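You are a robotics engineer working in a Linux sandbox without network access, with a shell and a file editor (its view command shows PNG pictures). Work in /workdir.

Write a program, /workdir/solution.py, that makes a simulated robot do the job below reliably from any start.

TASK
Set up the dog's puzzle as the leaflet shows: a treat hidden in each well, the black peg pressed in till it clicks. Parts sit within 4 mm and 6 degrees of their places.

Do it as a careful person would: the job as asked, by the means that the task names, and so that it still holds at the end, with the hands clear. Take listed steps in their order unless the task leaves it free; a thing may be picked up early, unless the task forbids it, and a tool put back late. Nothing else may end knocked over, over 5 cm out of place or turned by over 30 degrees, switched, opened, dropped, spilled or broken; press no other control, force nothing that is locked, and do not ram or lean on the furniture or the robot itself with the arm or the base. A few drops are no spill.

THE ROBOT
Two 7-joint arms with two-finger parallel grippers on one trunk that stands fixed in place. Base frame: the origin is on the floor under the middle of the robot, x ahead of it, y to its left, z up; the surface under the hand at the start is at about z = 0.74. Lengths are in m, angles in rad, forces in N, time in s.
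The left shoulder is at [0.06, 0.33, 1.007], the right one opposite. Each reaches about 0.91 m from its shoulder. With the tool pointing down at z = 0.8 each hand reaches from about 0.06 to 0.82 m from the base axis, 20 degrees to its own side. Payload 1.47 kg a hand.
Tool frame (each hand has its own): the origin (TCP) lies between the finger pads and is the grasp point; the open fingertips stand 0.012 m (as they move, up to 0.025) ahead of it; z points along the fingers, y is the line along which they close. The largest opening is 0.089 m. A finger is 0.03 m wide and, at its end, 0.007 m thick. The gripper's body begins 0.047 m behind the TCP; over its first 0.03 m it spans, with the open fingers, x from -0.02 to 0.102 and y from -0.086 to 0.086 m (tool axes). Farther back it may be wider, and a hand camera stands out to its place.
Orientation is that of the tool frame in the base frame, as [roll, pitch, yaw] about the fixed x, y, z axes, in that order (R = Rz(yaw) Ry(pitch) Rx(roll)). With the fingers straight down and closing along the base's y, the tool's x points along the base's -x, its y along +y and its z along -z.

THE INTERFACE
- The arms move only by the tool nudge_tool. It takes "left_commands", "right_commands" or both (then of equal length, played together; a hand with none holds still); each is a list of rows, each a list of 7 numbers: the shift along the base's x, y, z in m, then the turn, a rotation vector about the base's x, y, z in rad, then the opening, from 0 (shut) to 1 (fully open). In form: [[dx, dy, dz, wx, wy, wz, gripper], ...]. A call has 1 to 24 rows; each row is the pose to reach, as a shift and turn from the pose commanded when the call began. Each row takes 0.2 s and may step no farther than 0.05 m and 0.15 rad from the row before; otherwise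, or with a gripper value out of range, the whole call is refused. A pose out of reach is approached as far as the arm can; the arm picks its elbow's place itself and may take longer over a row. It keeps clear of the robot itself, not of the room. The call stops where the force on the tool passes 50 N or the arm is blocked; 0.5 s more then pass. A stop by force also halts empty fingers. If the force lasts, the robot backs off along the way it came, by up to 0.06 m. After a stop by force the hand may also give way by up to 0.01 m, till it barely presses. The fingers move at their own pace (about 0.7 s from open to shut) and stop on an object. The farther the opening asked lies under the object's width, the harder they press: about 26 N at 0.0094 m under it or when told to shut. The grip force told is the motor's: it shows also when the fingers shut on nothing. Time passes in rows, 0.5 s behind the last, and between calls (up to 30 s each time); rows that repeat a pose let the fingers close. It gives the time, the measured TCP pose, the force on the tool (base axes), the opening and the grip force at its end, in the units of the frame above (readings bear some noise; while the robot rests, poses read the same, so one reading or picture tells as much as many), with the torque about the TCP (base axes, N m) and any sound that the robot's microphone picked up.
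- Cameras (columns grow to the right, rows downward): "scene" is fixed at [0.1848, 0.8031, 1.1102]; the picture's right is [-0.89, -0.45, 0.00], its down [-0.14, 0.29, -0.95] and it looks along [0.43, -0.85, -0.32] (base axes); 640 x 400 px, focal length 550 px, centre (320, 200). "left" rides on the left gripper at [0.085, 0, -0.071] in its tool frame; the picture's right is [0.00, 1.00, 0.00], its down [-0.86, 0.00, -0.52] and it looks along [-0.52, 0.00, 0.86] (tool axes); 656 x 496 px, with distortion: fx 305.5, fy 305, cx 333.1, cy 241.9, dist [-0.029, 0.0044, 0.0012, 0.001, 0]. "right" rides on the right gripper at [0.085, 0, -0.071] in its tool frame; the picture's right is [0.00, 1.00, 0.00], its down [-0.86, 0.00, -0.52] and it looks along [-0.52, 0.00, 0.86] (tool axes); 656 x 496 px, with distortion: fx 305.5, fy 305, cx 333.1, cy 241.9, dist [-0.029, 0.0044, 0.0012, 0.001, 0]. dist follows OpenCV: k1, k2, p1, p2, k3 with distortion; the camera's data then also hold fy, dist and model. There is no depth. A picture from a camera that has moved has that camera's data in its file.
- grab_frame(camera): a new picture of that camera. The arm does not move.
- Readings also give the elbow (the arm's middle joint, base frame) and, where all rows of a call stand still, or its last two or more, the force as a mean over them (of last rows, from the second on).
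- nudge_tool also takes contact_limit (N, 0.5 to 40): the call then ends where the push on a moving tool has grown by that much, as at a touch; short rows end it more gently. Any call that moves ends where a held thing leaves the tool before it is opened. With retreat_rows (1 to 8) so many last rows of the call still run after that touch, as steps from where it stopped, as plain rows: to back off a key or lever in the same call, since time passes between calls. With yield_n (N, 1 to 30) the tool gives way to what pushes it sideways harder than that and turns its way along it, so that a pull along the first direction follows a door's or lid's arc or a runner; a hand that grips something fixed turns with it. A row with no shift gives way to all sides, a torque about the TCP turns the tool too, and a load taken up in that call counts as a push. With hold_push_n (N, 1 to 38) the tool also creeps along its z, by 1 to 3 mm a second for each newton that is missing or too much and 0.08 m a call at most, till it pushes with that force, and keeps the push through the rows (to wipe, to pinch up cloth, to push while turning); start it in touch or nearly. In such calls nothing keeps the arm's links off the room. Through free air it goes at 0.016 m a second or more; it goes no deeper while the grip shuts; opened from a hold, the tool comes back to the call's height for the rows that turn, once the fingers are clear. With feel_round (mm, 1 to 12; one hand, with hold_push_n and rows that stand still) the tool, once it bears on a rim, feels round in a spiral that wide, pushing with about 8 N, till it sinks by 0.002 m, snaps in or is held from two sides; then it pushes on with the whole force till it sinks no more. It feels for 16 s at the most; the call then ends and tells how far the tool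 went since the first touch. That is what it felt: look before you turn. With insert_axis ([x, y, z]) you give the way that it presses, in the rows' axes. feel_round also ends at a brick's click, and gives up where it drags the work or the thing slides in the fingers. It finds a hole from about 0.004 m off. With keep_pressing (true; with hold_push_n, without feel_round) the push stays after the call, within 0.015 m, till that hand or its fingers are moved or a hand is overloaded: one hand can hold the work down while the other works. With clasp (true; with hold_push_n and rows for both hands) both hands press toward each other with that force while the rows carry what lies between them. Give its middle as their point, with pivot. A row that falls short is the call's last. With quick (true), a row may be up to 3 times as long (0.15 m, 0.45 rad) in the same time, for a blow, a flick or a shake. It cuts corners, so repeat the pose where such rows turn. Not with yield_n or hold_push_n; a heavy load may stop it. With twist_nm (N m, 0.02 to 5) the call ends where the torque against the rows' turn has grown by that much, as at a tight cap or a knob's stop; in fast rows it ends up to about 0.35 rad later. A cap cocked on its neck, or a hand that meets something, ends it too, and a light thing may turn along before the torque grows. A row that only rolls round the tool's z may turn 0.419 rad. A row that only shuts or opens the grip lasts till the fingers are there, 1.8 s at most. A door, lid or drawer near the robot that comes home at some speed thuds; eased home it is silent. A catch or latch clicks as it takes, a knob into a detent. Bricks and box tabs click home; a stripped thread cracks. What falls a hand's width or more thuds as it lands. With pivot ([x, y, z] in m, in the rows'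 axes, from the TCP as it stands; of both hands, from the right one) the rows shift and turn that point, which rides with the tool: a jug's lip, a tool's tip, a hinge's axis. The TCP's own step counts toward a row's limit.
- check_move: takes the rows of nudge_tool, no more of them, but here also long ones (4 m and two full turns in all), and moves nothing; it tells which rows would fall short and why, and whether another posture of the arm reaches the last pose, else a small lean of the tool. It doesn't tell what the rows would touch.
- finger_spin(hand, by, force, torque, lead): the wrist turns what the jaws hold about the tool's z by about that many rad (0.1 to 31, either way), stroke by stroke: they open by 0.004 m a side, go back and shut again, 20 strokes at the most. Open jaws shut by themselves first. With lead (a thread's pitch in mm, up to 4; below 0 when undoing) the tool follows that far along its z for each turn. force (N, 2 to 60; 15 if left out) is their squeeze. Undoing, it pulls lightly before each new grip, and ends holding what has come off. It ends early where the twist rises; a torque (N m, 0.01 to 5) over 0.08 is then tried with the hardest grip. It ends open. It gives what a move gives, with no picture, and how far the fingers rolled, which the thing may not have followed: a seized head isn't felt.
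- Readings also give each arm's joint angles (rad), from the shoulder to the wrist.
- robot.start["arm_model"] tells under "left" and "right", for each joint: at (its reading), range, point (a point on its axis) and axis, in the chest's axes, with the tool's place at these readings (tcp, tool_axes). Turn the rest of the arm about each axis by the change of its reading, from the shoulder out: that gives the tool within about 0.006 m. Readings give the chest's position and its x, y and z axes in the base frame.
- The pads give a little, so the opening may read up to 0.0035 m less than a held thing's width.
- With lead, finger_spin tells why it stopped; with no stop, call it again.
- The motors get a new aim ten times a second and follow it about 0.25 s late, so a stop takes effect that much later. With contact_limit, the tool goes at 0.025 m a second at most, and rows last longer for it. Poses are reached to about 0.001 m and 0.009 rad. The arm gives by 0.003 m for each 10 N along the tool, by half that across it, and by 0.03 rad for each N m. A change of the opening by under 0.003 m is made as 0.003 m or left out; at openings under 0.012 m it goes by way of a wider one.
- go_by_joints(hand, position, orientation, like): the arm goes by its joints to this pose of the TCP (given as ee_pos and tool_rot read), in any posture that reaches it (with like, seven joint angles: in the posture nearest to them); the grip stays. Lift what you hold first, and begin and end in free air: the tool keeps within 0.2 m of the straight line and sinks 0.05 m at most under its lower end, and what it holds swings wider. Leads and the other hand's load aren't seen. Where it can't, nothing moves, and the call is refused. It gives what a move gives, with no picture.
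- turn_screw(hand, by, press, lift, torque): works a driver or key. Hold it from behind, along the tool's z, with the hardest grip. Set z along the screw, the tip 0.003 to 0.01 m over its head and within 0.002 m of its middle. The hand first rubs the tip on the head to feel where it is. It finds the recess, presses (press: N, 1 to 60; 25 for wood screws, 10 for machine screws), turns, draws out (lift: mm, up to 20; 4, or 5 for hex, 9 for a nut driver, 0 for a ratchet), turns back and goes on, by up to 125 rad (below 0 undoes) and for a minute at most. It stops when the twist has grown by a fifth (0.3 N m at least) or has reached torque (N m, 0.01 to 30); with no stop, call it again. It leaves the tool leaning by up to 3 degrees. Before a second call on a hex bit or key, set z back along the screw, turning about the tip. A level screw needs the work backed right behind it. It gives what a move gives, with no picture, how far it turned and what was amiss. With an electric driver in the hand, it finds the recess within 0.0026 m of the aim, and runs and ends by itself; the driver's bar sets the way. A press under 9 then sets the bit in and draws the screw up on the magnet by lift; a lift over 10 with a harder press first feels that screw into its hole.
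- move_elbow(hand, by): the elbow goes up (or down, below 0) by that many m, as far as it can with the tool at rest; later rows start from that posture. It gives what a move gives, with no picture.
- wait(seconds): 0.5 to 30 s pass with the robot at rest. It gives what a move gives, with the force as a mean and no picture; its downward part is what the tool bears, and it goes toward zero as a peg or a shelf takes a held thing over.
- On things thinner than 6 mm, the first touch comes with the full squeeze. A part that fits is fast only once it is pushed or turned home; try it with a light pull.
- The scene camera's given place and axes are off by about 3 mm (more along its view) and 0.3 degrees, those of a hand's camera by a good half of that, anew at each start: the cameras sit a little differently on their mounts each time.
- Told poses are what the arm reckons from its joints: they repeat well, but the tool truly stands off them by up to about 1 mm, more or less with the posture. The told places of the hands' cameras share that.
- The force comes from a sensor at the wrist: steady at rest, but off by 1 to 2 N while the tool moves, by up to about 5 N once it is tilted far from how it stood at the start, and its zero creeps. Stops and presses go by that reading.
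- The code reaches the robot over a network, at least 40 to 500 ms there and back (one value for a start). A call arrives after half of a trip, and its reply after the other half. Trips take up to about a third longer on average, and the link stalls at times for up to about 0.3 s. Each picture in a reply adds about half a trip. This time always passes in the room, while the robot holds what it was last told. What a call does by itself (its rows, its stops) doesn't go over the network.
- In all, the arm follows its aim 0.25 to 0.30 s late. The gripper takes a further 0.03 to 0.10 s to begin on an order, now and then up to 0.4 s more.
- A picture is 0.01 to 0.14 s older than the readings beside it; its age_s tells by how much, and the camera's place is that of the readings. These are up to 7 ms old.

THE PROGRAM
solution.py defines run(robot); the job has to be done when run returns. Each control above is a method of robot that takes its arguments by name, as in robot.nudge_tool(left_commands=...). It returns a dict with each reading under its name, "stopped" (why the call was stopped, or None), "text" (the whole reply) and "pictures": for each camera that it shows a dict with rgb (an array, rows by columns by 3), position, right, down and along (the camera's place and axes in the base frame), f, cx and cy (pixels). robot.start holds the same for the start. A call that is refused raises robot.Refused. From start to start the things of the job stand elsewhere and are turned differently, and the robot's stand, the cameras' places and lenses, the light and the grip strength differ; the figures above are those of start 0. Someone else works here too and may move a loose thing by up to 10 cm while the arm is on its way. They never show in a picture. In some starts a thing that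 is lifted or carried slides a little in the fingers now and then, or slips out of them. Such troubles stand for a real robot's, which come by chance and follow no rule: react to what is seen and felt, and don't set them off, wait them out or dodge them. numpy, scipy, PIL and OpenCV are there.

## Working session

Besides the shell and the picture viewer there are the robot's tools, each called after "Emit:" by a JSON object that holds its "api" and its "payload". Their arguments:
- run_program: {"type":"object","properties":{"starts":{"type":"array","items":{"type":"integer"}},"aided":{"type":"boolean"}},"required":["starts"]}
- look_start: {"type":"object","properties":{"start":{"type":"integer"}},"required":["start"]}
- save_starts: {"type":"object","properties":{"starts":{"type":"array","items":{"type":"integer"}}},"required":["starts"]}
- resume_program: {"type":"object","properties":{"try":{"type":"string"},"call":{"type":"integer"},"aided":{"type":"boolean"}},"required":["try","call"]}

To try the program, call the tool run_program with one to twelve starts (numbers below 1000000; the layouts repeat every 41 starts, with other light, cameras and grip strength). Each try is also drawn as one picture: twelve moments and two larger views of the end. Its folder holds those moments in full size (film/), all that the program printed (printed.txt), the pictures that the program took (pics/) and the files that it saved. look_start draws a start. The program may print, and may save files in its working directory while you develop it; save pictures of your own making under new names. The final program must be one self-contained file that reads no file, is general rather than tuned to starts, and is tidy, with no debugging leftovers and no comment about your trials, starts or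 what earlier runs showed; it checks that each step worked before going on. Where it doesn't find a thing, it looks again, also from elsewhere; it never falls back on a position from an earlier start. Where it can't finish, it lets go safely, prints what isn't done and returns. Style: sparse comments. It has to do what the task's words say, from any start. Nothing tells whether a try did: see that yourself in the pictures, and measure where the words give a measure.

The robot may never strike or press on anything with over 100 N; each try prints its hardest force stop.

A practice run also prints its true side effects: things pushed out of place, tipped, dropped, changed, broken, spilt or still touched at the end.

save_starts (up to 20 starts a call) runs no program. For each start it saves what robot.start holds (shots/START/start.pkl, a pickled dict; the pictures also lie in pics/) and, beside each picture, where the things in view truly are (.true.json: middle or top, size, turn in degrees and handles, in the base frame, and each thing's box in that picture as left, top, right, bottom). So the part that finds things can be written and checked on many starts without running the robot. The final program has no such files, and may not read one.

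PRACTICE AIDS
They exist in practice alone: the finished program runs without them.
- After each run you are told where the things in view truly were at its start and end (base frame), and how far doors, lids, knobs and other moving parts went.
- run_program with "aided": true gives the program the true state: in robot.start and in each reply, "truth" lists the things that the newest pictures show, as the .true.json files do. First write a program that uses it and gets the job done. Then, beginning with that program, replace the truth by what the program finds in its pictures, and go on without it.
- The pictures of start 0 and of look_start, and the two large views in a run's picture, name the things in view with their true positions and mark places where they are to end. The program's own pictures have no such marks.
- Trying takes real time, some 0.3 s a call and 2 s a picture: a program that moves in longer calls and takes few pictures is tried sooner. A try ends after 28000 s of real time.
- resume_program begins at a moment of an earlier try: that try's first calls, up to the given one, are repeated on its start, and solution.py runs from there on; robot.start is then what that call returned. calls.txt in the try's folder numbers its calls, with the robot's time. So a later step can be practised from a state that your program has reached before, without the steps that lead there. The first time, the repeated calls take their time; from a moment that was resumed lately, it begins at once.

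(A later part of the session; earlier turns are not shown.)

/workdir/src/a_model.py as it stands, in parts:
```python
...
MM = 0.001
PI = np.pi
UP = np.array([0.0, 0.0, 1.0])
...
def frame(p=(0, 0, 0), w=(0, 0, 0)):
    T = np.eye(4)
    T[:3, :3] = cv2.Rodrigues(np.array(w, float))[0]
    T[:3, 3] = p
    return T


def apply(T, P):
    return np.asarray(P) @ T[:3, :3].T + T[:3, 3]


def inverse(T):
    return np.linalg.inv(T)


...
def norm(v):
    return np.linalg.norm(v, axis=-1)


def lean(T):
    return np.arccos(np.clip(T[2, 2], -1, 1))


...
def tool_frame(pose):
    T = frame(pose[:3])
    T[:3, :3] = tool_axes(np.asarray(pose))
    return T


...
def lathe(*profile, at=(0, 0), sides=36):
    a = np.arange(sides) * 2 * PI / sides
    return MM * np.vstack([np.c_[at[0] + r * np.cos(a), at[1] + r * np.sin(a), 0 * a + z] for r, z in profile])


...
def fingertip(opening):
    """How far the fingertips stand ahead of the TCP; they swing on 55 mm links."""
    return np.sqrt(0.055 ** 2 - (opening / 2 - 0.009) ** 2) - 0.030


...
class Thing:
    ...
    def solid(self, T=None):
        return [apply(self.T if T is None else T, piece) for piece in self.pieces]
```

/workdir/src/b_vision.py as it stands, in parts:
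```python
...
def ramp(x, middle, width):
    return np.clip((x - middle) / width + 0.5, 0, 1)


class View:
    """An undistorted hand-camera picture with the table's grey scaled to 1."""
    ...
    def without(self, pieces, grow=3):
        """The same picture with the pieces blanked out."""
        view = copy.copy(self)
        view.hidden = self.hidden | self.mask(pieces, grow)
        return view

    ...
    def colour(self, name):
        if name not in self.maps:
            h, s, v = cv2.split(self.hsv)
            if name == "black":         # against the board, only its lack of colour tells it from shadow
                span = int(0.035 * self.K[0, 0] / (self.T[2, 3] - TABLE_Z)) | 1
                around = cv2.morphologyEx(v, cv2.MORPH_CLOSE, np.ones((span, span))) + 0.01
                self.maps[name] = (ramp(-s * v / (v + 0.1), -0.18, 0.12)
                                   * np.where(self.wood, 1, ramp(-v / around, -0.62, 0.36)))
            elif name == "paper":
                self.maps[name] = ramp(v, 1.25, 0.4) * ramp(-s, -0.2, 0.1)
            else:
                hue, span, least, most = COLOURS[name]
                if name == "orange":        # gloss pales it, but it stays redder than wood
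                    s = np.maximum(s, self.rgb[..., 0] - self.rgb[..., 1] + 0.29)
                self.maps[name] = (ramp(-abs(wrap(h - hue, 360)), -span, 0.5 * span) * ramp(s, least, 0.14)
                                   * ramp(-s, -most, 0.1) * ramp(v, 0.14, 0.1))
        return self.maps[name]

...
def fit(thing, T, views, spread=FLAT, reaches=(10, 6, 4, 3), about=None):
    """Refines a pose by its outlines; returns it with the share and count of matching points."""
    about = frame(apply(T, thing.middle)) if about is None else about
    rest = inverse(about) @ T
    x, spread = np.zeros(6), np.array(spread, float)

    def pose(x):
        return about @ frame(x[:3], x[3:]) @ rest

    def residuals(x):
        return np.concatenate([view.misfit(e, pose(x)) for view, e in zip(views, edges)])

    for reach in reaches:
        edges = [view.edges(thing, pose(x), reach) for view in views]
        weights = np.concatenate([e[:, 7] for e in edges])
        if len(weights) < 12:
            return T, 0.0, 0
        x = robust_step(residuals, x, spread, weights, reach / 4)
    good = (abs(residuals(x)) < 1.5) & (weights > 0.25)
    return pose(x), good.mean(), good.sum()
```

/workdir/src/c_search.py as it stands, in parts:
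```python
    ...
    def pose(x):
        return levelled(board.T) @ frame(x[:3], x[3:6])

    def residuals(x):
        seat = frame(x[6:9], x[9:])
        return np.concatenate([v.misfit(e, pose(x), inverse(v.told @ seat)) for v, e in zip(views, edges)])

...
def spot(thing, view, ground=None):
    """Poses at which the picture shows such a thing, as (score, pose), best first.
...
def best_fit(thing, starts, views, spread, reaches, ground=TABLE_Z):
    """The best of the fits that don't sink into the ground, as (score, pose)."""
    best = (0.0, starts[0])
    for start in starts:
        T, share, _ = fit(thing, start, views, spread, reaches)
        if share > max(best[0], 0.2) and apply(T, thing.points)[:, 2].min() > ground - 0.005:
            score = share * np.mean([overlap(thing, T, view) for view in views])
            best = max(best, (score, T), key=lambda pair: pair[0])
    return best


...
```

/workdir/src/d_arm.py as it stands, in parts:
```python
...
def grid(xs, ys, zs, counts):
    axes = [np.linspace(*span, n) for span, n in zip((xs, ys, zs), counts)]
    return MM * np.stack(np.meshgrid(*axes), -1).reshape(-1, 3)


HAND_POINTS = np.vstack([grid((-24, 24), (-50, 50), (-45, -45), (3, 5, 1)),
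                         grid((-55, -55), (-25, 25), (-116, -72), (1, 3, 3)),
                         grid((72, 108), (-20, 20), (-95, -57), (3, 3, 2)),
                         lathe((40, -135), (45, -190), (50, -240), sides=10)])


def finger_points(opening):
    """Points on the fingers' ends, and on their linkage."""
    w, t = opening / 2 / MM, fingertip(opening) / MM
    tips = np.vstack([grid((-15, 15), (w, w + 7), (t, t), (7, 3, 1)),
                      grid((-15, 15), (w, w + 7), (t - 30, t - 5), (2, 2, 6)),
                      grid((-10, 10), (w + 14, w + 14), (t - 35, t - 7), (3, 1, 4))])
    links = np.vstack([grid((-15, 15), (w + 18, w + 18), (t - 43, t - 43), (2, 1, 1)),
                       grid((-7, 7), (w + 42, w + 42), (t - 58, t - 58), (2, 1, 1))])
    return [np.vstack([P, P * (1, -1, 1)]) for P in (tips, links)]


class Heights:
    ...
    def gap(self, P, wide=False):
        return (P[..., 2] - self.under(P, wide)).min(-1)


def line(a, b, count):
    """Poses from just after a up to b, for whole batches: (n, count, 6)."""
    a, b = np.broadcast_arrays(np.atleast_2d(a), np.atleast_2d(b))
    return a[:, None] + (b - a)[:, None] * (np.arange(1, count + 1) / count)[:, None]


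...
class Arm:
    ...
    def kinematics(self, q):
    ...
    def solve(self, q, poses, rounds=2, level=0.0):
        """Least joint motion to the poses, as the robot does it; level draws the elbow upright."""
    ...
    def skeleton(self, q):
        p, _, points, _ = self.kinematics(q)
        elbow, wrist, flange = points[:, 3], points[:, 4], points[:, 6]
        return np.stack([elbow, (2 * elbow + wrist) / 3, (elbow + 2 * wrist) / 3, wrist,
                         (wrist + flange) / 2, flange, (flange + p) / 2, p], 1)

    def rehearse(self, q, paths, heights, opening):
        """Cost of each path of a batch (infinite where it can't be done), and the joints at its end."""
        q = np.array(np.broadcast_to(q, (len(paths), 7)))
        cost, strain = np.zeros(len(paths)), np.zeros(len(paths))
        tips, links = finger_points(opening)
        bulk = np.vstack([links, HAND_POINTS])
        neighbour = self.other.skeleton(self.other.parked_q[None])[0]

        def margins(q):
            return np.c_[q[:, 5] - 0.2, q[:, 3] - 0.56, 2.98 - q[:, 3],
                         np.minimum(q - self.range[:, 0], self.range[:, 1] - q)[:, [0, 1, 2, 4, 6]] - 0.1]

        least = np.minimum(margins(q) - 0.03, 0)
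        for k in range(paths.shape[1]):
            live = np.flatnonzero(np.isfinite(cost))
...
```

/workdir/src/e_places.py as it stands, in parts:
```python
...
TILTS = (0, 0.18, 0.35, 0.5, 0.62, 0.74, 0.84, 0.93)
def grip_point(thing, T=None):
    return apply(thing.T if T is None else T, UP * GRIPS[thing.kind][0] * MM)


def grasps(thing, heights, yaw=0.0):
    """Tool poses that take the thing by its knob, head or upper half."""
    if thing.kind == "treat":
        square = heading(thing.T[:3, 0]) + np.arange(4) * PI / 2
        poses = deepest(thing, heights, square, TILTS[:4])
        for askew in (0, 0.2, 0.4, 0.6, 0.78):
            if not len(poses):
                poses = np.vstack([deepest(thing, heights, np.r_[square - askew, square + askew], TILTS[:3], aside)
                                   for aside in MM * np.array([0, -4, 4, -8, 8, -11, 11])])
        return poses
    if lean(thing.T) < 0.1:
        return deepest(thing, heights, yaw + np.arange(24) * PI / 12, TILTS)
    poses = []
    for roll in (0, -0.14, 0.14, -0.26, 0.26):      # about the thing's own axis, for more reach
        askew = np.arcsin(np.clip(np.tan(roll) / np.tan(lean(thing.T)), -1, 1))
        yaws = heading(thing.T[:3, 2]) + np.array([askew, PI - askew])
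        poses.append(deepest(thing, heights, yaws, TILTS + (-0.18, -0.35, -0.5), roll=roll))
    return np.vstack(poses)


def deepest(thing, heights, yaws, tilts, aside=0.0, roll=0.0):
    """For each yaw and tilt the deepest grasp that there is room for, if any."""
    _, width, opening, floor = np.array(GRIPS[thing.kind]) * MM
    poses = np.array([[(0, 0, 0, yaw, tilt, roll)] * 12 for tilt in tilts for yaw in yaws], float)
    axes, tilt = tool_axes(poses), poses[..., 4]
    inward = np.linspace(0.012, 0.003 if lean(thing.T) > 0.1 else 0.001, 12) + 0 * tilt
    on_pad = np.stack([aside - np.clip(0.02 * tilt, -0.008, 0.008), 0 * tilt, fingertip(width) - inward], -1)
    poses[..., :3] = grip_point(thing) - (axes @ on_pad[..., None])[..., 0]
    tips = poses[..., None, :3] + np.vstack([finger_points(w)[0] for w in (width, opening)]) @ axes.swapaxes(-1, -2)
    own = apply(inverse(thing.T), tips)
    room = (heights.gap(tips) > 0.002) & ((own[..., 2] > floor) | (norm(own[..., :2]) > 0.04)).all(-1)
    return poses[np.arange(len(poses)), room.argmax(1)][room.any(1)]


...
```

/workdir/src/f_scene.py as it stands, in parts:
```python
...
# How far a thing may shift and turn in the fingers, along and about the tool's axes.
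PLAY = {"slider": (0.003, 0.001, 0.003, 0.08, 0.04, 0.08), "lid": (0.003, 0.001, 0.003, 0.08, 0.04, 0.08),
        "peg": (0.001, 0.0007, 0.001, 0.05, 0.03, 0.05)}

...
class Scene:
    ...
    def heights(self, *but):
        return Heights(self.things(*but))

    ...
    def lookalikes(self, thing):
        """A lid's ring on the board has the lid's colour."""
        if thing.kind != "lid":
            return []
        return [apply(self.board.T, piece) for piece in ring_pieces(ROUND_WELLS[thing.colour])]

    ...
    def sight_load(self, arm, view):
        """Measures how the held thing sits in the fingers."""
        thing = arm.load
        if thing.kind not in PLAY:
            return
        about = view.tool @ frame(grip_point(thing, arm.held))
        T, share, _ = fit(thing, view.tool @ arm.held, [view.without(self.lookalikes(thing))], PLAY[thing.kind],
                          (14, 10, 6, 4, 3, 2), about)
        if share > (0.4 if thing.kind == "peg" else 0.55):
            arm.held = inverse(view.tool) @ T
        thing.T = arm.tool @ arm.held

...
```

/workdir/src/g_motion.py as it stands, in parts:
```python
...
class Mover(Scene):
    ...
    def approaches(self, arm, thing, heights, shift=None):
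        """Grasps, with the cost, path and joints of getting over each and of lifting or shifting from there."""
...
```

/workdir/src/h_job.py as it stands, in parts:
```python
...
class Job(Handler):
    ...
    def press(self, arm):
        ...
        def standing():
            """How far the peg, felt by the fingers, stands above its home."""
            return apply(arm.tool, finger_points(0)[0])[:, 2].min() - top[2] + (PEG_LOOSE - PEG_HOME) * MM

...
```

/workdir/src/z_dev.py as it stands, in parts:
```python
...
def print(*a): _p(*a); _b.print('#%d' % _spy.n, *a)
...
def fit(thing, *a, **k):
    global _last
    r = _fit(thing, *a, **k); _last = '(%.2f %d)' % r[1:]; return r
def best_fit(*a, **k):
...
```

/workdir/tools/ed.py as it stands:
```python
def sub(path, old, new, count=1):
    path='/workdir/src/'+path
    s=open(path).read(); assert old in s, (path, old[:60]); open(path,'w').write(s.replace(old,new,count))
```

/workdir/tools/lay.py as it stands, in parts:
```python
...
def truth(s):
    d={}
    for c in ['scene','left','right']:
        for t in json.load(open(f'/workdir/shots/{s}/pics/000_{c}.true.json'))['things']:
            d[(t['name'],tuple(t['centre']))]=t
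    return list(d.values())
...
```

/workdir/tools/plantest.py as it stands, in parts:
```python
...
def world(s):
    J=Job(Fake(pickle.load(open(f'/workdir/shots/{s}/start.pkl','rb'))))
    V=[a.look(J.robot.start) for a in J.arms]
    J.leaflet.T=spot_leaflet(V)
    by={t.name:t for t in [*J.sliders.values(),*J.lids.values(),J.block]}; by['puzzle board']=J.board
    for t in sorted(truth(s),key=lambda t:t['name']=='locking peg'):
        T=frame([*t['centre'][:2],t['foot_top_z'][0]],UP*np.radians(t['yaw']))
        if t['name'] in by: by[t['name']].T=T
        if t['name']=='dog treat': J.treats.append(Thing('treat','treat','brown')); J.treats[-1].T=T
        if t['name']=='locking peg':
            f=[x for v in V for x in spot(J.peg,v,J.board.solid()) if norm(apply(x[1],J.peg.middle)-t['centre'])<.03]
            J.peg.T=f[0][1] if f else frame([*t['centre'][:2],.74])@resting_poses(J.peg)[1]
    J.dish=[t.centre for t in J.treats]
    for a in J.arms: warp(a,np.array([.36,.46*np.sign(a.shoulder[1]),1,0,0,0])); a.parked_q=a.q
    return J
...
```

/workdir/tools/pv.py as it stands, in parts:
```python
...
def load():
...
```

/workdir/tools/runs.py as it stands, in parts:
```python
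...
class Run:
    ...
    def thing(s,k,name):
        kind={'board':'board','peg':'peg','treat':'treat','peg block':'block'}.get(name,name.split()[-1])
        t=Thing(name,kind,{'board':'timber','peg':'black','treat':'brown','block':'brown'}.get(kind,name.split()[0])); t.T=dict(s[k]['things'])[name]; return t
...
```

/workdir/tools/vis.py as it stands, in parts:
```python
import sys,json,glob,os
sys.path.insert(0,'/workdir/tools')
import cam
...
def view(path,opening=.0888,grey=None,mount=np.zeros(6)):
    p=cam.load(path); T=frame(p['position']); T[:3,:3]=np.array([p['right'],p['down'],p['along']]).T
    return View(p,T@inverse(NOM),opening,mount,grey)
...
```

View /workdir/view/a.png

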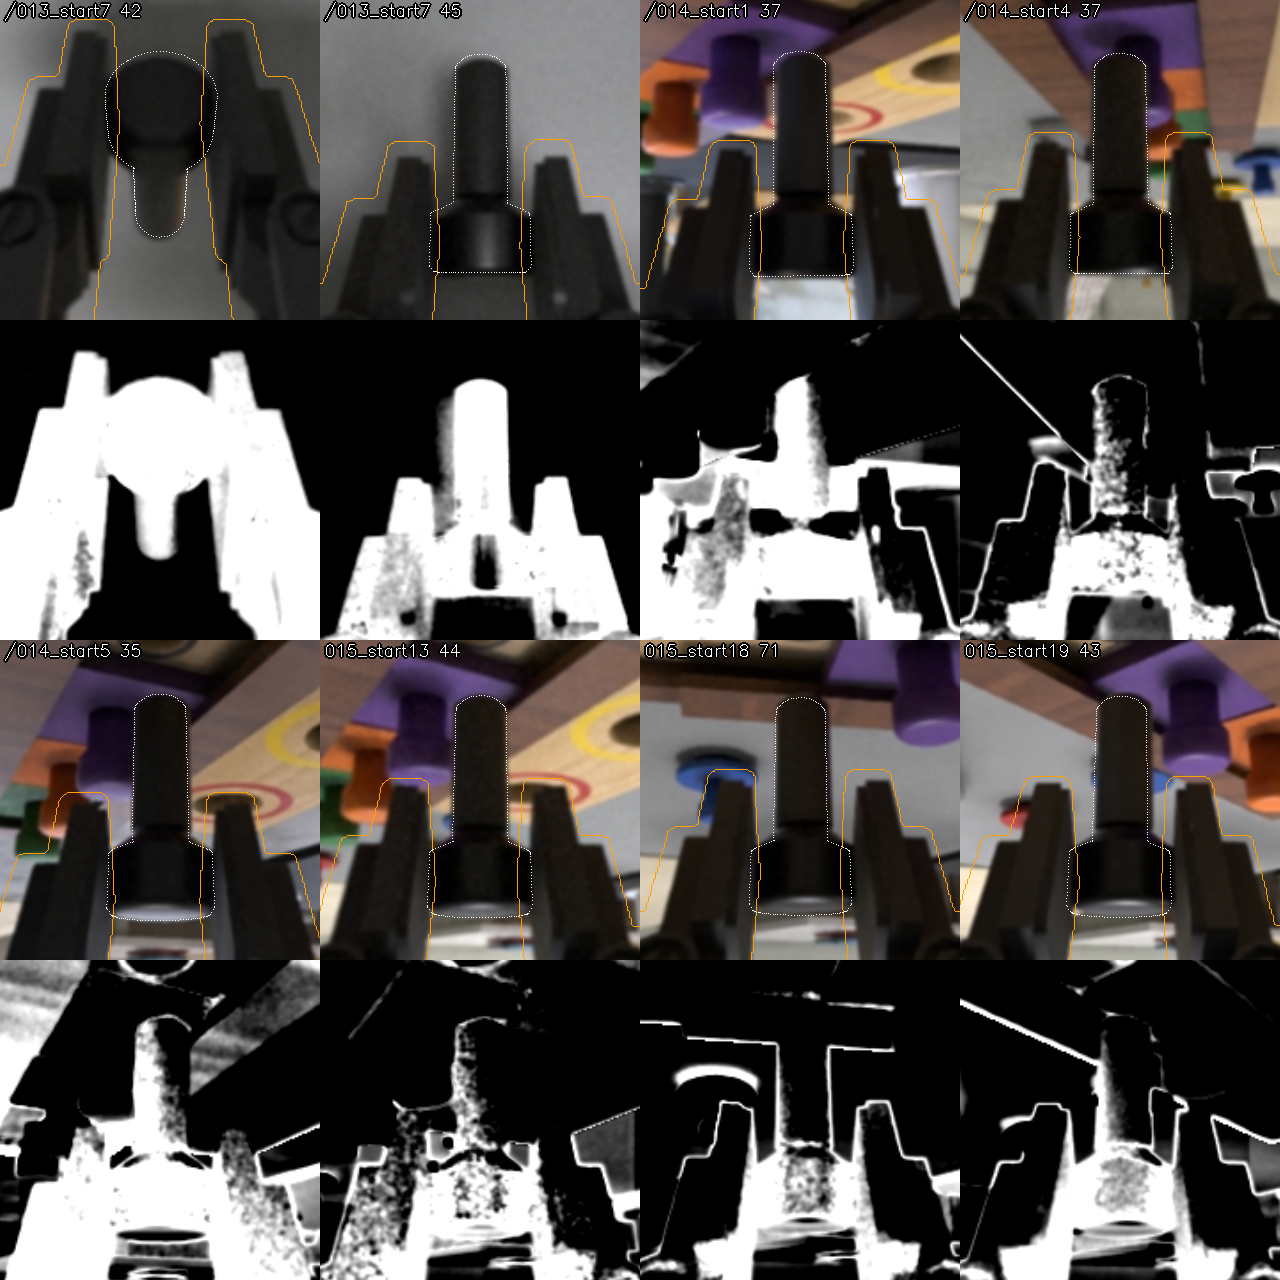

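```bash
cd /workdir; cat > tools/t20.py <<'EOF'
from runs import *
D=pickle.load(open('/tmp/loadviews.pkl','rb'))
def test(play,mid,wid,show=False,slides=(0,),hc=0.1):
    rows=[]; t=Thing('peg','peg','dark')
    for nm,k,d,l,u in D:
        v=View.__new__(View); v.__dict__=d; v.maps['dark']=ramp(-v.rgb.max(-1),-mid,wid)
        if not l['chain'].startswith('hover'): continue
        fits=[]
        for s in slides:
            T0=frame(-UP*s)@v.tool@l['held']; about=frame(-UP*s)@v.tool@frame(grip_point(t,l['held']))
            fits.append(fit(t,T0,[v],play,(14,10,6,4,3,2),about))
        j=np.argmax([f[1]-hc*(i>0) for i,f in enumerate(fits)]); T,share,n=fits[j]
        e=(apply(T,t.middle)-u['centre'])*1000; e0=(apply(v.tool@l['held'],t.middle)-u['centre'])*1000
        a=np.degrees(lean(T))-u['tilt']
        rows.append((norm(e[:2]),abs(e[2]),abs(a),share,norm(e0[:2])))
        if show and (norm(e)>2.2 or j or norm(e0)>2.5 or share<.6): print(nm,k,j,e0,e,'%.1f share %s n %d'%(a,np.array([round(f[1],2) for f in fits]),n),'tilt %.2f'%np.arctan2(v.tool[2,0],-v.tool[2,2]))
    r=np.array(rows); print(play,mid,wid,slides,len(r),'\n   xy',np.percentile(r[:,0],[50,90,100]),'prior',np.percentile(r[:,4],[50,90,100]),'z',np.percentile(r[:,1],[50,90,100]),'ang',np.percentile(r[:,2],[50,90,100]),'share',np.percentile(r[:,3],[0,10,50]))
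P=(.001,.0007,.001,.02,.015,.02)
test(P,.5,.5); test(P,.45,.3,True); test(P,.55,.7)
test((.0005,.0005,.0005,.02,.015,.02),.45,.3,True,(0,.005))
EOF
python tools/t20.py
```

```text
(0.001, 0.0007, 0.001, 0.02, 0.015, 0.02) 0.5 0.5 (0,) 30 
   xy [0.82 1.53 2.04] prior [1.1  1.86 2.81] z [0.49 0.92 4.16] ang [0.59 1.28 1.59] share [0.52 0.69 0.9 ]
/014_start1 37 0 [-2.67 -0.88  0.91] [-0.97 -1.2   0.48] -1.3 share [0.86] n 134 tilt -0.72
/014_start5 35 0 [0.07 1.26 5.23] [ 0.31 -1.17  2.06] 0.3 share [0.35] n 55 tilt -0.61
015_start19 43 0 [0.64 0.05 0.76] [-0.09 -1.1  -0.54] 0.7 share [0.59] n 92 tilt -0.61
(0.001, 0.0007, 0.001, 0.02, 0.015, 0.02) 0.45 0.3 (0,) 30 
   xy [0.87 1.54 2.03] prior [1.1  1.86 2.81] z [0.49 0.89 2.06] ang [0.58 1.29 1.56] share [0.35 0.69 0.9 ]
(0.001, 0.0007, 0.001, 0.02, 0.015, 0.02) 0.55 0.7 (0,) 30 
   xy [0.82 1.52 2.04] prior [1.1  1.86 2.81] z [0.5  0.96 4.13] ang [0.62 1.31 1.6 ] share [0.54 0.67 0.89]
/014_start1 37 0 [-2.67 -0.88  0.91] [-2.04 -1.37  0.55] -1.3 share [0.72 0.45] n 112 tilt -0.72
/014_start5 35 1 [0.07 1.26 5.23] [-0.57  0.45 -0.2 ] 0.4 share [0.34 0.52] n 81 tilt -0.61
015_start12 59 0 [0.77 1.08 0.29] [ 0.41  0.72 -0.14] -1.2 share [0.46 0.36] n 72 tilt -0.61
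015_start13 44 1 [0.06 1.62 1.34] [-0.39  1.36 -3.31] 0.7 share [0.53 0.63] n 100 tilt -0.61
015_start19 43 0 [0.64 0.05 0.76] [-0.05 -1.04 -0.02] 1.5 share [0.54 0.47] n 85 tilt -0.61
(0.0005, 0.0005, 0.0005, 0.02, 0.015, 0.02) 0.45 0.3 (0, 0.005) 30 
   xy [0.81 1.53 2.46] prior [1.1  1.86 2.81] z [0.45 0.99 3.31] ang [0.64 1.3  1.63] share [0.46 0.62 0.9 ]
```

```bash
cd /workdir; sed -i '/^P=/,$d' tools/t20.py; cat >> tools/t20.py <<'EOF'
test((.001,.0007,.001,.02,.015,.02),.5,.5,True,(0,.005))
test((.0015,.0007,.0015,.02,.015,.02),.5,.5,True)
test((.002,.0007,.002,.02,.015,.02),.5,.5,True)
test((.003,.0007,.003,.02,.015,.02),.5,.5,True)
EOF
python tools/t20.py
```

```text
/014_start1 37 0 [-2.67 -0.88  0.91] [-1.05 -1.21  0.49] -1.3 share [0.86 0.81] n 133 tilt -0.72
/014_start5 35 0 [0.07 1.26 5.23] [-0.63  0.35  4.16] 0.1 share [0.52 0.5 ] n 82 tilt -0.61
015_start19 43 0 [0.64 0.05 0.76] [-0.11 -1.05 -0.59] 0.7 share [0.58 0.47] n 91 tilt -0.61
(0.001, 0.0007, 0.001, 0.02, 0.015, 0.02) 0.5 0.5 (0, 0.005) 30 
   xy [0.82 1.53 2.04] prior [1.1  1.86 2.81] z [0.49 0.92 4.16] ang [0.59 1.28 1.59] share [0.52 0.69 0.9 ]
/014_start1 37 0 [-2.67 -0.88  0.91] [-0.33 -1.    0.52] -1.3 share [0.86] n 132 tilt -0.72
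/014_start5 35 0 [0.07 1.26 5.23] [-0.42  0.04  4.07] 0.1 share [0.52] n 81 tilt -0.61
(0.0015, 0.0007, 0.0015, 0.02, 0.015, 0.02) 0.5 0.5 (0,) 30 
   xy [0.94 1.53 2.  ] prior [1.1  1.86 2.81] z [0.5  1.02 4.07] ang [0.58 1.28 1.59] share [0.52 0.72 0.89]
/014_start1 37 0 [-2.67 -0.88  0.91] [ 0.05 -0.88  0.55] -1.3 share [0.88] n 133 tilt -0.72
/014_start5 35 0 [0.07 1.26 5.23] [ 0.45 -1.28  4.11] 0.0 share [0.51] n 78 tilt -0.61
015_start12 59 0 [0.77 1.08 0.29] [ 0.32  1.19 -1.2 ] -1.5 share [0.58] n 91 tilt -0.61
015_start19 43 0 [0.64 0.05 0.76] [-0.22 -0.77 -1.03] 0.5 share [0.58] n 91 tilt -0.61
(0.002, 0.0007, 0.002, 0.02, 0.015, 0.02) 0.5 0.5 (0,) 30 
   xy [1.04 1.56 1.97] prior [1.1  1.86 2.81] z [0.51 1.18 4.11] ang [0.58 1.28 1.59] share [0.51 0.71 0.89]
/014_start1 37 0 [-2.67 -0.88  0.91] [ 0.46 -0.74  0.59] -1.2 share [0.88] n 133 tilt -0.72
014_start10 38 0 [-0.15 -0.82  0.77] [0.88 2.99 0.53] 0.2 share [0.78] n 114 tilt -0.71
/014_start5 35 0 [0.07 1.26 5.23] [ 3.3  -6.09  4.39] -0.4 share [0.63] n 95 tilt -0.61
/014_start6 39 0 [-0.11 -1.05  0.04] [-2.65  1.34 -0.22] -0.8 share [0.8] n 121 tilt -0.71
015_start12 59 0 [0.77 1.08 0.29] [ 0.22  1.6  -1.27] -1.5 share [0.59] n 92 tilt -0.61
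015_start13 44 0 [0.06 1.62 1.34] [-0.57  1.75 -1.46] 0.4 share [0.75] n 119 tilt -0.61
015_start18 71 0 [-0.64 -0.24 -1.51] [ 1.21 -3.59 -1.03] -0.7 share [0.65] n 100 tilt -0.61
015_start19 43 0 [0.64 0.05 0.76] [-0.86  0.53 -1.96] 0.4 share [0.53] n 84 tilt -0.61
(0.003, 0.0007, 0.003, 0.02, 0.015, 0.02) 0.5 0.5 (0,) 30 
   xy [1.1  2.98 6.92] prior [1.1  1.86 2.81] z [0.48 1.29 4.39] ang [0.59 1.24 1.6 ] share [0.53 0.64 0.89]
```

```bash
cd /workdir; cat > /tmp/e2.py <<'EOF'
import sys; sys.path.insert(0,'/workdir/tools')
from ed import sub
sub('b_vision.py','''            elif name == "paper":''','''            elif name == "dark":
                self.maps[name] = ramp(-v, -0.5, 0.5)
            elif name == "paper":''')
f='f_scene.py'
sub(f,'''PLAY = {"slider": (0.003, 0.001, 0.003, 0.08, 0.04, 0.08), "lid": (0.003, 0.001, 0.003, 0.08, 0.04, 0.08),
        "peg": (0.001, 0.0007, 0.001, 0.05, 0.03, 0.05)}''','''PLAY = {"slider": (0.003, 0.001, 0.003, 0.03, 0.04, 0.03), "lid": (0.003, 0.001, 0.003, 0.03, 0.04, 0.03),
        "peg": (0.0015, 0.0007, 0.0015, 0.02, 0.015, 0.02)}''')
sub(f,'''        T, share, _ = fit(thing, view.tool @ arm.held, [view.without(self.lookalikes(thing))], PLAY[thing.kind],
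                          (14, 10, 6, 4, 3, 2), about)
        if share > (0.4 if thing.kind == "peg" else 0.55):''','''        looks = Thing("peg", "peg", "dark") if thing.kind == "peg" else thing     # it mirrors the wood's colour
        T, share = fit(looks, view.tool @ arm.held, [view.without(self.lookalikes(thing))], PLAY[thing.kind],
                       (14, 10, 6, 4, 3, 2), about)
        if share > 0.45:''')
sub('b_vision.py','returns it with the share and count of matching points','returns it with the share of them that match')
sub('b_vision.py','return T, 0.0, 0','return T, 0.0')
sub('b_vision.py','''    good = (abs(residuals(x)) < 1.5) & (weights > 0.25)
    return pose(x), good.mean(), good.sum()''','''    return pose(x), np.mean((abs(residuals(x)) < 1.5) & (weights > 0.25))''')
sub('c_search.py','T, share, _ = fit(','T, share = fit(')
sub('z_dev.py',"'(%.2f %d)' % r[1:]","'(%.2f)' % r[1]")
sub('../tools/plantest.py','spot(J.peg,v,J.board.solid())','spot(J.peg,v.without(J.board.solid()))')
EOF
python /tmp/e2.py; cat > tools/t21.py <<'EOF'
from plantest import *
import vis
J=world(0)
for t in J.parts: t.T=None
J.treats=[]
lid=J.lids['red']; sl=J.sliders['green']
def contact(t,g):
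    z=np.linspace(*{'lid':(29,37),'slider':(24,32)}[t.kind],17)*MM
    P=apply(inverse(tool_frame(g)),apply(t.T,z[:,None]*UP)); ft=fingertip(.021)
    return (np.minimum(ft-P[:,2],.015-abs(P[:,0]))*1000).round(1)[[0,8,16]]
for t,arm,ang in ((lid,J.left,0.1),(sl,J.right,-.1)):
  for d in (.8,.84,.86,.87,.88,.89,.9,.91):
    t.T=frame(np.r_[arm.shoulder[:2]+d*np.array([np.cos(ang),np.sin(ang)]),.74])
    poses,cost,_,_=J.approaches(arm,t,J.heights(t))
    k=cost.argmin(); print(t.kind,d,cost[k].round(2),poses[k],contact(t,poses[k]))
  t.T=None
EOF
python tools/t21.py; python - <<'EOF'
import sys; sys.path.insert(0,'/workdir/tools')
from lay import truth
import numpy as np
out=[]
for s in range(20):
    for t in truth(s):
        if t['name'].split()[-1] in('lid','slider','peg','treat'):
            c=np.array(t['centre'][:2]); out.append((round(min(np.linalg.norm(c-(.06,.33)),np.linalg.norm(c-(.06,-.33))),3),s,t['name'],c.round(3).tolist()))
for o in sorted(out)[-14:]: print(o)
EOF
```

```text
lid 0.8 1.26 [ 0.86  0.41  0.79 -0.26  0.5   0.  ] [5.1 7.  8.9]
lid 0.84 1.9 [0.89 0.41 0.79 0.   0.62 0.  ] [4.7 7.  9.3]
lid 0.86 2.77 [0.91 0.42 0.79 0.   0.74 0.  ] [4.3 7.  9.7]
lid 0.87 3.42 [0.92 0.42 0.79 0.   0.84 0.  ] [ 4.  7. 10.]
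lid 0.88 inf [ 0.94  0.42  0.79 -0.    0.    0.  ] [ 8. 12. 15.]
lid 0.89 inf [ 0.95  0.42  0.79 -0.    0.    0.  ] [ 8. 12. 15.]
lid 0.9 inf [ 0.96  0.42  0.79 -0.    0.    0.  ] [ 8. 12. 15.]
lid 0.91 inf [ 0.97  0.42  0.79 -0.    0.    0.  ] [ 8. 12. 15.]
slider 0.8 1.26 [ 0.86 -0.41  0.79  0.26  0.5   0.  ] [5.1 7.  8.9]
slider 0.84 1.86 [ 0.89 -0.41  0.79 -0.    0.62  0.  ] [4.7 7.  9.3]
slider 0.86 2.72 [ 0.91 -0.42  0.79  0.    0.74  0.  ] [4.3 7.  9.7]
slider 0.87 3.53 [ 0.92 -0.42  0.78 -0.26  0.84  0.  ] [ 4.  7. 10.]
slider 0.88 inf [ 0.94 -0.42  0.78  0.    0.    0.  ] [ 8. 12. 15.]
slider 0.89 inf [ 0.95 -0.42  0.78  0.    0.    0.  ] [ 8. 12. 15.]
slider 0.9 inf [ 0.96 -0.42  0.78  0.    0.    0.  ] [ 8. 12. 15.]
slider 0.91 inf [ 0.97 -0.42  0.78  0.    0.    0.  ] [ 8. 12. 15.]
(np.float64(0.77), 16, 'blue lid', [0.758, 0.006])
(np.float64(0.771), 11, 'green slider', [0.831, -0.346])
(np.float64(0.772), 2, 'orange slider', [0.829, -0.395])
(np.float64(0.774), 8, 'locking peg', [0.763, -0.006])
(np.float64(0.774), 14, 'purple slider', [0.827, -0.436])
(np.float64(0.782), 1, 'purple slider', [0.839, -0.399])
(np.float64(0.802), 5, 'green slider', [0.862, -0.321])
(np.float64(0.807), 7, 'red lid', [0.854, 0.186])
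(np.float64(0.817), 0, 'red lid', [0.87, 0.225])
(np.float64(0.82), 17, 'purple slider', [0.874, -0.227])
(np.float64(0.832), 14, 'blue lid', [0.878, 0.178])
(np.float64(0.833), 18, 'red lid', [0.893, 0.313])
(np.float64(0.85), 19, 'yellow lid', [0.908, 0.279])
(np.float64(0.872), 4, 'red lid', [0.929, 0.255])
```

```bash
cd /workdir; cat tools/why.py; cat > /tmp/t.py <<'EOF'
import sys; sys.path.insert(0,'/workdir/tools')
from plantest import *
import vis
J=world(0)
for t in J.parts: t.T=None
J.treats=[]; arm=J.left; print(arm.range.T)
t=J.lids['red']
def contact(t,g):
    z=np.linspace(*{'lid':(29,37),'slider':(24,32)}[t.kind],17)*MM
    P=apply(inverse(tool_frame(g)),apply(t.T,z[:,None]*UP)); ft=fingertip(.021)
    return ((ft-P[:,2])*1000).round(1)[[0,8,16]],(P[:,0]*1000).round(1)[[0,8,16]]
for d in (.87,.88,.89,.9,.91):
    t.T=frame(np.r_[arm.shoulder[:2]+d*np.array([np.cos(.1),np.sin(.1)]),.74]); H=J.heights(t)
    for tilt in (.84,.93,1.02,1.1,1.2):
      for aside in (0,):
        g=deepest(t,H,[0.1],[tilt],aside)
        if not len(g): print(d,tilt,'none'); continue
        q=arm.q[None]
        for p in line(arm.pose,g[0],30)[0]: q=arm.solve(q,p[None],3,.3)
        tips,links=finger_points(.044); T=tool_frame(g[0])
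        print(d,tilt,aside,q[0],'miss %.1f'%(1000*norm(arm.kinematics(q)[0][0]-g[0,:3])),'gap %.0f'%(1000*H.gap(apply(T,np.vstack([links,HAND_POINTS])),True)),'bones %.0f'%(1000*H.gap(arm.skeleton(q)[0,:4],True)),*contact(t,g[0]))
EOF
python /tmp/t.py
```

```text
from sim import *
np.set_printoptions(precision=3,suppress=True,linewidth=200)
def why(arm,q,path,H,opening):
    tips,links=finger_points(opening); bulk=np.vstack([links,HAND_POINTS]); q=q[None]
    nb=arm.other.skeleton(arm.other.parked_q[None])[0]
    for k,p in enumerate(path):
        q=arm.solve(q,p[None]); b=arm.skeleton(q); ax=tool_axes(p).T
        m=np.r_[q[0,5]-.2,q[0,3]-.56,2.98-q[0,3],np.minimum(q[0]-arm.range[:,0],arm.range[:,1]-q[0])[[0,1,2,4,6]]-.1]
        bad=dict(joint=m.min()<0,reach=norm(b[0,-1]-p[:3])>.003,tips=H.gap(p[:3]+tips@ax)<.0008,bulk=H.gap(p[:3]+bulk@ax,True)<.008,bones=H.gap(b[0,:4],True)<.08,nb=norm(b[0,:,None]-nb).min()<.2)
        if any(bad.values()): return k,[n for n,v in bad.items() if v],int(m.argmin()),p,q[0]
if __name__=='__main__':
    J=dry(53); a=J.right; t=J.peg; H=J.heights(t); warp(a,np.array([.36,-.46,1,0,0,0])); warp(J.left,np.array([.36,.46,1,0,0,0])); J.left.parked_q=J.left.q
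    for g in a.unwound(grasps(t,H)):
        o=raised(g,.05); path=np.vstack([cruise(a.pose,o,TABLE_Z+.11)[0],line(o,g,4)[0]]); print(g,why(a,a.q,path,H,.044))
[[-3.05 -2.02 -3.05 -0.05 -3.05 -1.66 -3.05]
 [ 3.05  2.06  3.05  3.16  3.05  3.11  3.05]]
0.87 0.84 0 [-0.07  1.4  -0.07  0.71  0.15  0.19 -0.08] miss 0.0 gap 50 bones 156 [ 9.3 12.  14.7] [-11.  -8.  -5.]
0.87 0.93 0 [-0.05  1.39 -0.07  0.8   0.28  0.03 -0.2 ] miss 0.0 gap 46 bones 135 [ 9.6 12.  14.4] [-11.2  -8.   -4.8]
0.87 1.02 0 [-0.07  1.41  0.01  0.83  0.33 -0.12 -0.32] miss 0.0 gap 37 bones 114 [ 9.9 12.  14.1] [-11.4  -8.   -4.6]
0.87 1.1 0 [-0.1   1.44  0.09  0.83  0.2  -0.24 -0.27] miss 0.0 gap 30 bones 93 [10.2 12.  13.8] [-11.6  -8.   -4.4]
0.87 1.2 0 [-0.11  1.51  0.07  0.79  0.05 -0.36 -0.12] miss 0.0 gap 20 bones 64 [10.6 12.  13.4] [-11.7  -8.   -4.3]
0.88 0.84 0 [-0.1   1.67 -0.07  0.2   0.08  0.43 -0.01] miss 5.5 gap 50 bones 157 [ 9.3 12.  14.7] [-11.  -8.  -5.]
0.88 0.93 0 [-0.06  1.49 -0.1   0.61  0.24  0.12 -0.14] miss 0.0 gap 46 bones 134 [ 9.6 12.  14.4] [-11.2  -8.   -4.8]
0.88 1.02 0 [-0.05  1.49 -0.05  0.66  0.34 -0.03 -0.27] miss 0.0 gap 37 bones 113 [ 9.9 12.  14.1] [-11.4  -8.   -4.6]
0.88 1.1 0 [-0.08  1.53  0.04  0.66  0.26 -0.15 -0.28] miss 0.0 gap 30 bones 93 [10.2 12.  13.8] [-11.6  -8.   -4.4]
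0.88 1.2 0 [-0.1   1.61  0.07  0.58  0.08 -0.26 -0.14] miss 0.1 gap 20 bones 64 [10.6 12.  13.4] [-11.7  -8.   -4.3]
0.89 0.84 0 [-0.08  1.52 -0.06  0.48  0.09  0.3  -0.03] miss 12.9 gap 50 bones 156 [ 9.3 12.  14.7] [-11.  -8.  -5.]
0.89 0.93 0 [-0.07  1.6  -0.09  0.39  0.16  0.22 -0.06] miss 10.0 gap 46 bones 134 [ 9.6 12.  14.4] [-11.2  -8.   -4.8]
0.89 1.02 0 [-0.06  1.45  0.08  0.74  0.1  -0.07 -0.17] miss 54.7 gap 37 bones 117 [ 9.9 12.  14.1] [-11.4  -8.   -4.6]
0.89 1.1 0 [-0.09  1.5   0.16  0.7   0.02 -0.17 -0.17] miss 54.9 gap 30 bones 98 [10.2 12.  13.8] [-11.6  -8.   -4.4]
0.89 1.2 0 [-0.08  1.69  0.07  0.43  0.13 -0.18 -0.18] miss 12.7 gap 20 bones 67 [10.6 12.  13.4] [-11.7  -8.   -4.3]
0.9 0.84 0 [-0.09  1.33 -0.02  0.83  0.07  0.12 -0.04] miss 36.1 gap 50 bones 157 [ 9.3 12.  14.7] [-11.  -8.  -5.]
0.9 0.93 0 [-0.1   1.91 -0.14  0.04  0.1   0.48  0.04] miss 136.7 gap 46 bones 66 [ 9.6 12.  14.4] [-11.2  -8.   -4.8]
0.9 1.02 0 [-0.03  1.59 -0.11  0.48  0.33  0.05 -0.21] miss 24.7 gap 37 bones 115 [ 9.9 12.  14.1] [-11.4  -8.   -4.6]
0.9 1.1 0 [-0.08  1.5   0.1   0.69  0.34 -0.18 -0.41] miss 22.4 gap 30 bones 100 [10.2 12.  13.8] [-11.6  -8.   -4.4]
0.9 1.2 0 [-0.05  1.79  0.09  0.23  0.19 -0.09 -0.27] miss 35.4 gap 20 bones 75 [10.6 12.  13.4] [-11.7  -8.   -4.3]
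0.91 0.84 0 [-0.07  1.63 -0.09  0.41  0.09  0.4  -0.02] miss 95.0 gap 50 bones 113 [ 9.3 12.  14.7] [-11.  -8.  -5.]
0.91 0.93 0 [-0.09  1.4  -0.04  0.88 -0.07  0.03  0.11] miss 88.9 gap 46 bones 98 [ 9.6 12.  14.4] [-11.2  -8.   -4.8]
0.91 1.02 0 [-0.04  1.32  0.02  0.69  0.16 -0.16 -0.17] miss 171.8 gap 37 bones 210 [ 9.9 12.  14.1] [-11.4  -8.   -4.6]
0.91 1.1 0 [-0.07  1.46  0.11  0.83  0.4  -0.17 -0.5 ] miss 70.3 gap 30 bones 80 [10.2 12.  13.8] [-11.6  -8.   -4.4]
0.91 1.2 0 [-0.19  2.19  0.38 -0.05 -0.08  0.3  -0.3 ] miss 306.0 gap 20 bones -66 [10.6 12.  13.4] [-11.7  -8.   -4.3]
```

```bash
cd /workdir; cat > /tmp/e3.py <<'EOF'
import sys; sys.path.insert(0,'/workdir/tools')
from ed import sub
d='d_arm.py'
sub(d,'''    """Points on the fingers' ends, and on their linkage."""''','''    """Points on the fingers' ends, and on the bulk of the hand behind them."""''')
sub(d,'''def finger_points(opening):''','''def hand_points(opening):''')
sub(d,'''    return [np.vstack([P, P * (1, -1, 1)]) for P in (tips, links)]''','''    return np.vstack([tips, tips * (1, -1, 1)]), np.vstack([links, links * (1, -1, 1), GRIPPER_BODY])''')
sub(d,'''HAND_POINTS = np.vstack([grid((-24, 24), (-50, 50), (-45, -45), (3, 5, 1)),
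                         grid((-55, -55), (-25, 25), (-116, -72), (1, 3, 3)),
                         grid((72, 108), (-20, 20), (-95, -57), (3, 3, 2)),
                         lathe((40, -135), (45, -190), (50, -240), sides=10)])''','''GRIPPER_BODY = np.vstack([grid((-24, 24), (-50, 50), (-45, -45), (3, 5, 1)),
                          grid((-55, -55), (-25, 25), (-116, -72), (1, 3, 3)),
                          grid((72, 108), (-20, 20), (-95, -57), (3, 3, 2)),
                          lathe((40, -135), (45, -190), (50, -240), sides=10)])''')
sub(d,'''        tips, links = finger_points(opening)
        bulk = np.vstack([links, HAND_POINTS])
''','''        tips, bulk = hand_points(opening)
''')
e='e_places.py'
sub(e,'''    tips = poses[..., None, :3] + np.vstack([finger_points(w)[0] for w in (width, opening)]) @ axes.swapaxes(-1, -2)
''','''    tips, bulk = (poses[..., None, :3] + np.vstack(points) @ axes.swapaxes(-1, -2)
                  for points in zip(hand_points(width), hand_points(opening)))
''')
sub(e,'''    room = (heights.gap(tips) > 0.002) & ((own[..., 2] > floor) | (norm(own[..., :2]) > 0.04)).all(-1)
''','''    room = ((heights.gap(tips) > 0.002) & (heights.gap(bulk, True) > 0.009)
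            & ((own[..., 2] > floor) | (norm(own[..., :2]) > 0.04)).all(-1))
''')
sub(e,'''        return deepest(thing, heights, yaw + np.arange(24) * PI / 12, TILTS)
''','''        yaws = yaw + np.arange(24) * PI / 12
        stretched = [deepest(thing, heights, yaws, [TILTS[-2]], aside) for aside in (0.006, 0.011)]
        return np.vstack([deepest(thing, heights, yaws, TILTS), *stretched])
''')
sub('h_job.py','finger_points(0)','hand_points(0)')
EOF
python /tmp/e3.py; sed -i 's/tips,links=finger_points(opening); bulk=np.vstack(\[links,HAND_POINTS\])/tips,bulk=hand_points(opening)/' tools/why.py; sed -i 's/for d in (.8,.84,.86,.87,.88,.89,.9,.91)/for d in (.85,.86,.87,.875,.88,.885,.89)/' tools/t21.py; python tools/t21.py; grep -n "DROP\|strays\|count_treats\|Trying\|FAILED" runs/015_start13/log.txt | cut -c1-200 | head -50; grep -n "DROP treat" runs/015_*/log.txt | cut -c1-130
```

```text
lid 0.85 2.42 [ 0.9   0.42  0.79 -0.26  0.74  0.  ] [4.3 7.  9.7]
lid 0.86 2.77 [0.91 0.42 0.79 0.   0.74 0.  ] [4.3 7.  9.7]
lid 0.87 2.97 [ 0.91  0.42  0.78 -0.26  0.84  0.  ] [2.3 5.  7.7]
lid 0.875 3.16 [ 0.91  0.42  0.78 -0.26  0.84  0.  ] [2.3 5.  7.7]
lid 0.88 3.5 [0.92 0.41 0.78 0.26 0.84 0.  ] [2.3 5.  7.7]
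lid 0.885 3.58 [ 0.92  0.42  0.78 -0.    0.84  0.  ] [2.3 5.  7.7]
lid 0.89 inf [ 0.95  0.42  0.79 -0.    0.    0.  ] [ 8. 12. 15.]
slider 0.85 2.38 [ 0.9  -0.42  0.79  0.26  0.74  0.  ] [4.3 7.  9.7]
slider 0.86 2.72 [ 0.91 -0.42  0.79  0.    0.74  0.  ] [4.3 7.  9.7]
slider 0.87 3.03 [ 0.91 -0.42  0.78  0.26  0.84  0.  ] [0.3 3.  5.7]
slider 0.875 3.24 [ 0.92 -0.42  0.78  0.26  0.84  0.  ] [0.3 3.  5.7]
slider 0.88 3.56 [ 0.92 -0.41  0.78 -0.26  0.84  0.  ] [0.3 3.  5.7]
slider 0.885 3.69 [ 0.93 -0.42  0.78 -0.    0.84  0.  ] [0.3 3.  5.7]
slider 0.89 inf [ 0.95 -0.42  0.78  0.    0.    0.  ] [ 8. 12. 15.]
49:    count_treats [] 6
70:    count_treats ['purple'] 5
91:    count_treats ['orange', 'purple'] 4
198:#138 t257 r hover<set_down  [ 649.6 -212.9  853.7] F [0.4, 0.4, 0.4] op 0.0/16 {'stopped': 'DEV DROP purple slider'} [-0.16  0.9   0.5   1.1  -0.18  1.5  -2.47]
200:Trying again: the purple slider slipped out of the fingers
302:    count_treats ['green', 'orange', 'purple'] 3
312:#227 t432 l hover<set_down  [597.4 -61.5 853.6] F [0.4, -0.3, -0.4] op 12.9/0 {'stopped': 'DEV DROP treat'} [ 0.39  0.76  0.41  1.36 -0.51  1.03  1.28]
314:Trying again: the treat slipped out of the fingers
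324:#234 t446 r view_of<count_treats  [551.  -59.4 911.4] F [0.5, -0.6, -0.4] op 88.9/0  
325:#235 LOOK 49 right view_of<count_treats
326:    note_strays <0.71> ['treat [532.61 -34.57 780.22] yaw -10.1 lean 0.0 | err [-81.39 -28.57 -13.78] yaw -153.0 tilt 0']
327:    count_treats ['green', 'orange', 'purple'] 3
335:Trying again: the fingers did not close on the treat
345:#246 t464 r view_of<count_treats  [487.7 -32.  912. ] F [0.4, -0.2, -0.5] op 88.9/0  
346:#247 LOOK 53 right view_of<count_treats
347:    note_strays <0.71> ['treat [ 676.31 -224.32  780.1 ] yaw -28.2 lean 0.0 | err [  30.31 -124.32   25.1 ] yaw -92.0 tilt 0']
348:    count_treats ['green', 'orange', 'purple'] 3
356:Trying again: the fingers did not close on the treat
362:#256 t483 r view_of<count_treats  [ 639.3 -210.5  912. ] F [0.2, -0.6, -0.3] op 88.9/0  
363:#257 LOOK 56 right view_of<count_treats
364:    note_strays <1.04> ['treat [ 622.08 -246.1   780.19] yaw -46.1 lean 0.0 | err [ -23.92 -146.1    25.19] yaw -92.0 tilt 0']
365:    count_treats ['green', 'orange', 'purple'] 3
373:Trying again: the fingers did not close on the treat
380:#267 t501 r view_of<count_treats  [ 585.1 -272.4  911. ] F [0.5, 0.3, -0.5] op 88.5/0  
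381:#268 LOOK 59 right view_of<count_treats
382:    note_strays <0.77> ['treat [547.77 -55.7  780.12] yaw -58.1 lean 0.0 | err [-66.23 -49.7  -13.88] yaw -153.0 tilt 0']
383:    count_treats ['green', 'orange', 'purple'] 3
388:Trying again: the treat is not where it was
397:#275 t513 r view_of<count_treats  [500.1 -55.7 911.5] F [0.5, -0.3, -0.3] op 88.9/0  
398:#276 LOOK 63 right view_of<count_treats
399:    note_strays <0.70> ['treat [663.13  24.28 794.05] yaw -70.1 lean 0.0 | err [18.13 23.28 39.05] yaw -81.0 tilt 0']
400:    count_treats ['green', 'orange', 'purple'] 3
410:Trying again: the fingers did not close on the treat
418:#289 t546 l view_of<count_treats  [616.2  19.4 911.3] F [1.0, -0.5, -1.0] op 88.9/0  
419:#290 LOOK 66 left view_of<count_treats
420:    note_strays <0.66> ['treat [572.57 -33.66 780.54] yaw -10.2 lean 0.0 | err [-41.43 -27.66 -13.46] yaw -153.0 tilt 0']
421:    count_treats ['green', 'orange', 'purple'] 3
430:Trying again: the fingers did not close on the treat
441:#303 t572 r view_of<count_treats  [565.9 -71.5 911.2] F [0.1, 0.2, 0.2] op 88.9/0  
442:#304 LOOK 70 right view_of<count_treats
443:    note_strays <0.72> ['treat [534.98   2.9  780.4 ] yaw -10.1 lean 0.0 | err [-79.02   8.9  -13.6 ] yaw -153.0 tilt 0']
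444:    count_treats ['green', 'orange', 'purple'] 3
453:Trying again: the fingers did not close on the treat
runs/015_start12/log.txt:64:#42 t89 l hover<set_down  [565.5 -27.4 852.7] F [0.0, -0.2, 0.1] op 12.4/0 {'stopped': 'DEV DROP treat
runs/015_start12/log.txt:98:#67 t135 r hover<set_down  [ 503.2 -103.8  838.8] F [-0.1, 0.5, -0.1] op 12.4/0 {'stopped': 'DEV DROP 
runs/015_start12/log.txt:166:#106 t202 r hover<set_down  [500.1  -2.7 839.1] F [0.0, 0.3, 0.3] op 12.7/0 {'stopped': 'DEV DROP tre
runs/015_start12/log.txt:186:#122 t233 l hover<set_down  [693.7  85.6 854.3] F [0.0, 0.2, -0.6] op 12.7/0 {'stopped': 'DEV DROP tr
runs/015_start13/log.txt:312:#227 t432 l hover<set_down  [597.4 -61.5 853.6] F [0.4, -0.3, -0.4] op 12.9/0 {'stopped': 'DEV DROP t
runs/015_start14/log.txt:87:#58 t109 l hover<set_down  [ 620.9 -114.8  840.6] F [0.1, 0.1, 0.0] op 12.8/0 {'stopped': 'DEV DROP tr
runs/015_start15/log.txt:107:#71 t143 l hover<set_down  [618.2 216.9 854. ] F [0.4, -0.1, -0.2] op 12.4/0 {'stopped': 'DEV DROP tr
runs/015_start18/log.txt:107:#71 t138 l hover<set_down  [556.1  33.5 852.4] F [-0.2, 0.0, -0.2] op 12.5/0 {'stopped': 'DEV DROP tr
runs/015_start19/log.txt:67:#45 t102 l hover<set_down  [574.1 137.5 852. ] F [0.2, -0.1, -0.2] op 12.4/0 {'stopped': 'DEV DROP tre
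runs/015_start19/log.txt:309:#222 t458 l hover<set_down  [646.3  59.6 853.1] F [0.0, 0.1, -0.3] op 12.4/0 {'stopped': 'DEV DROP tr
```

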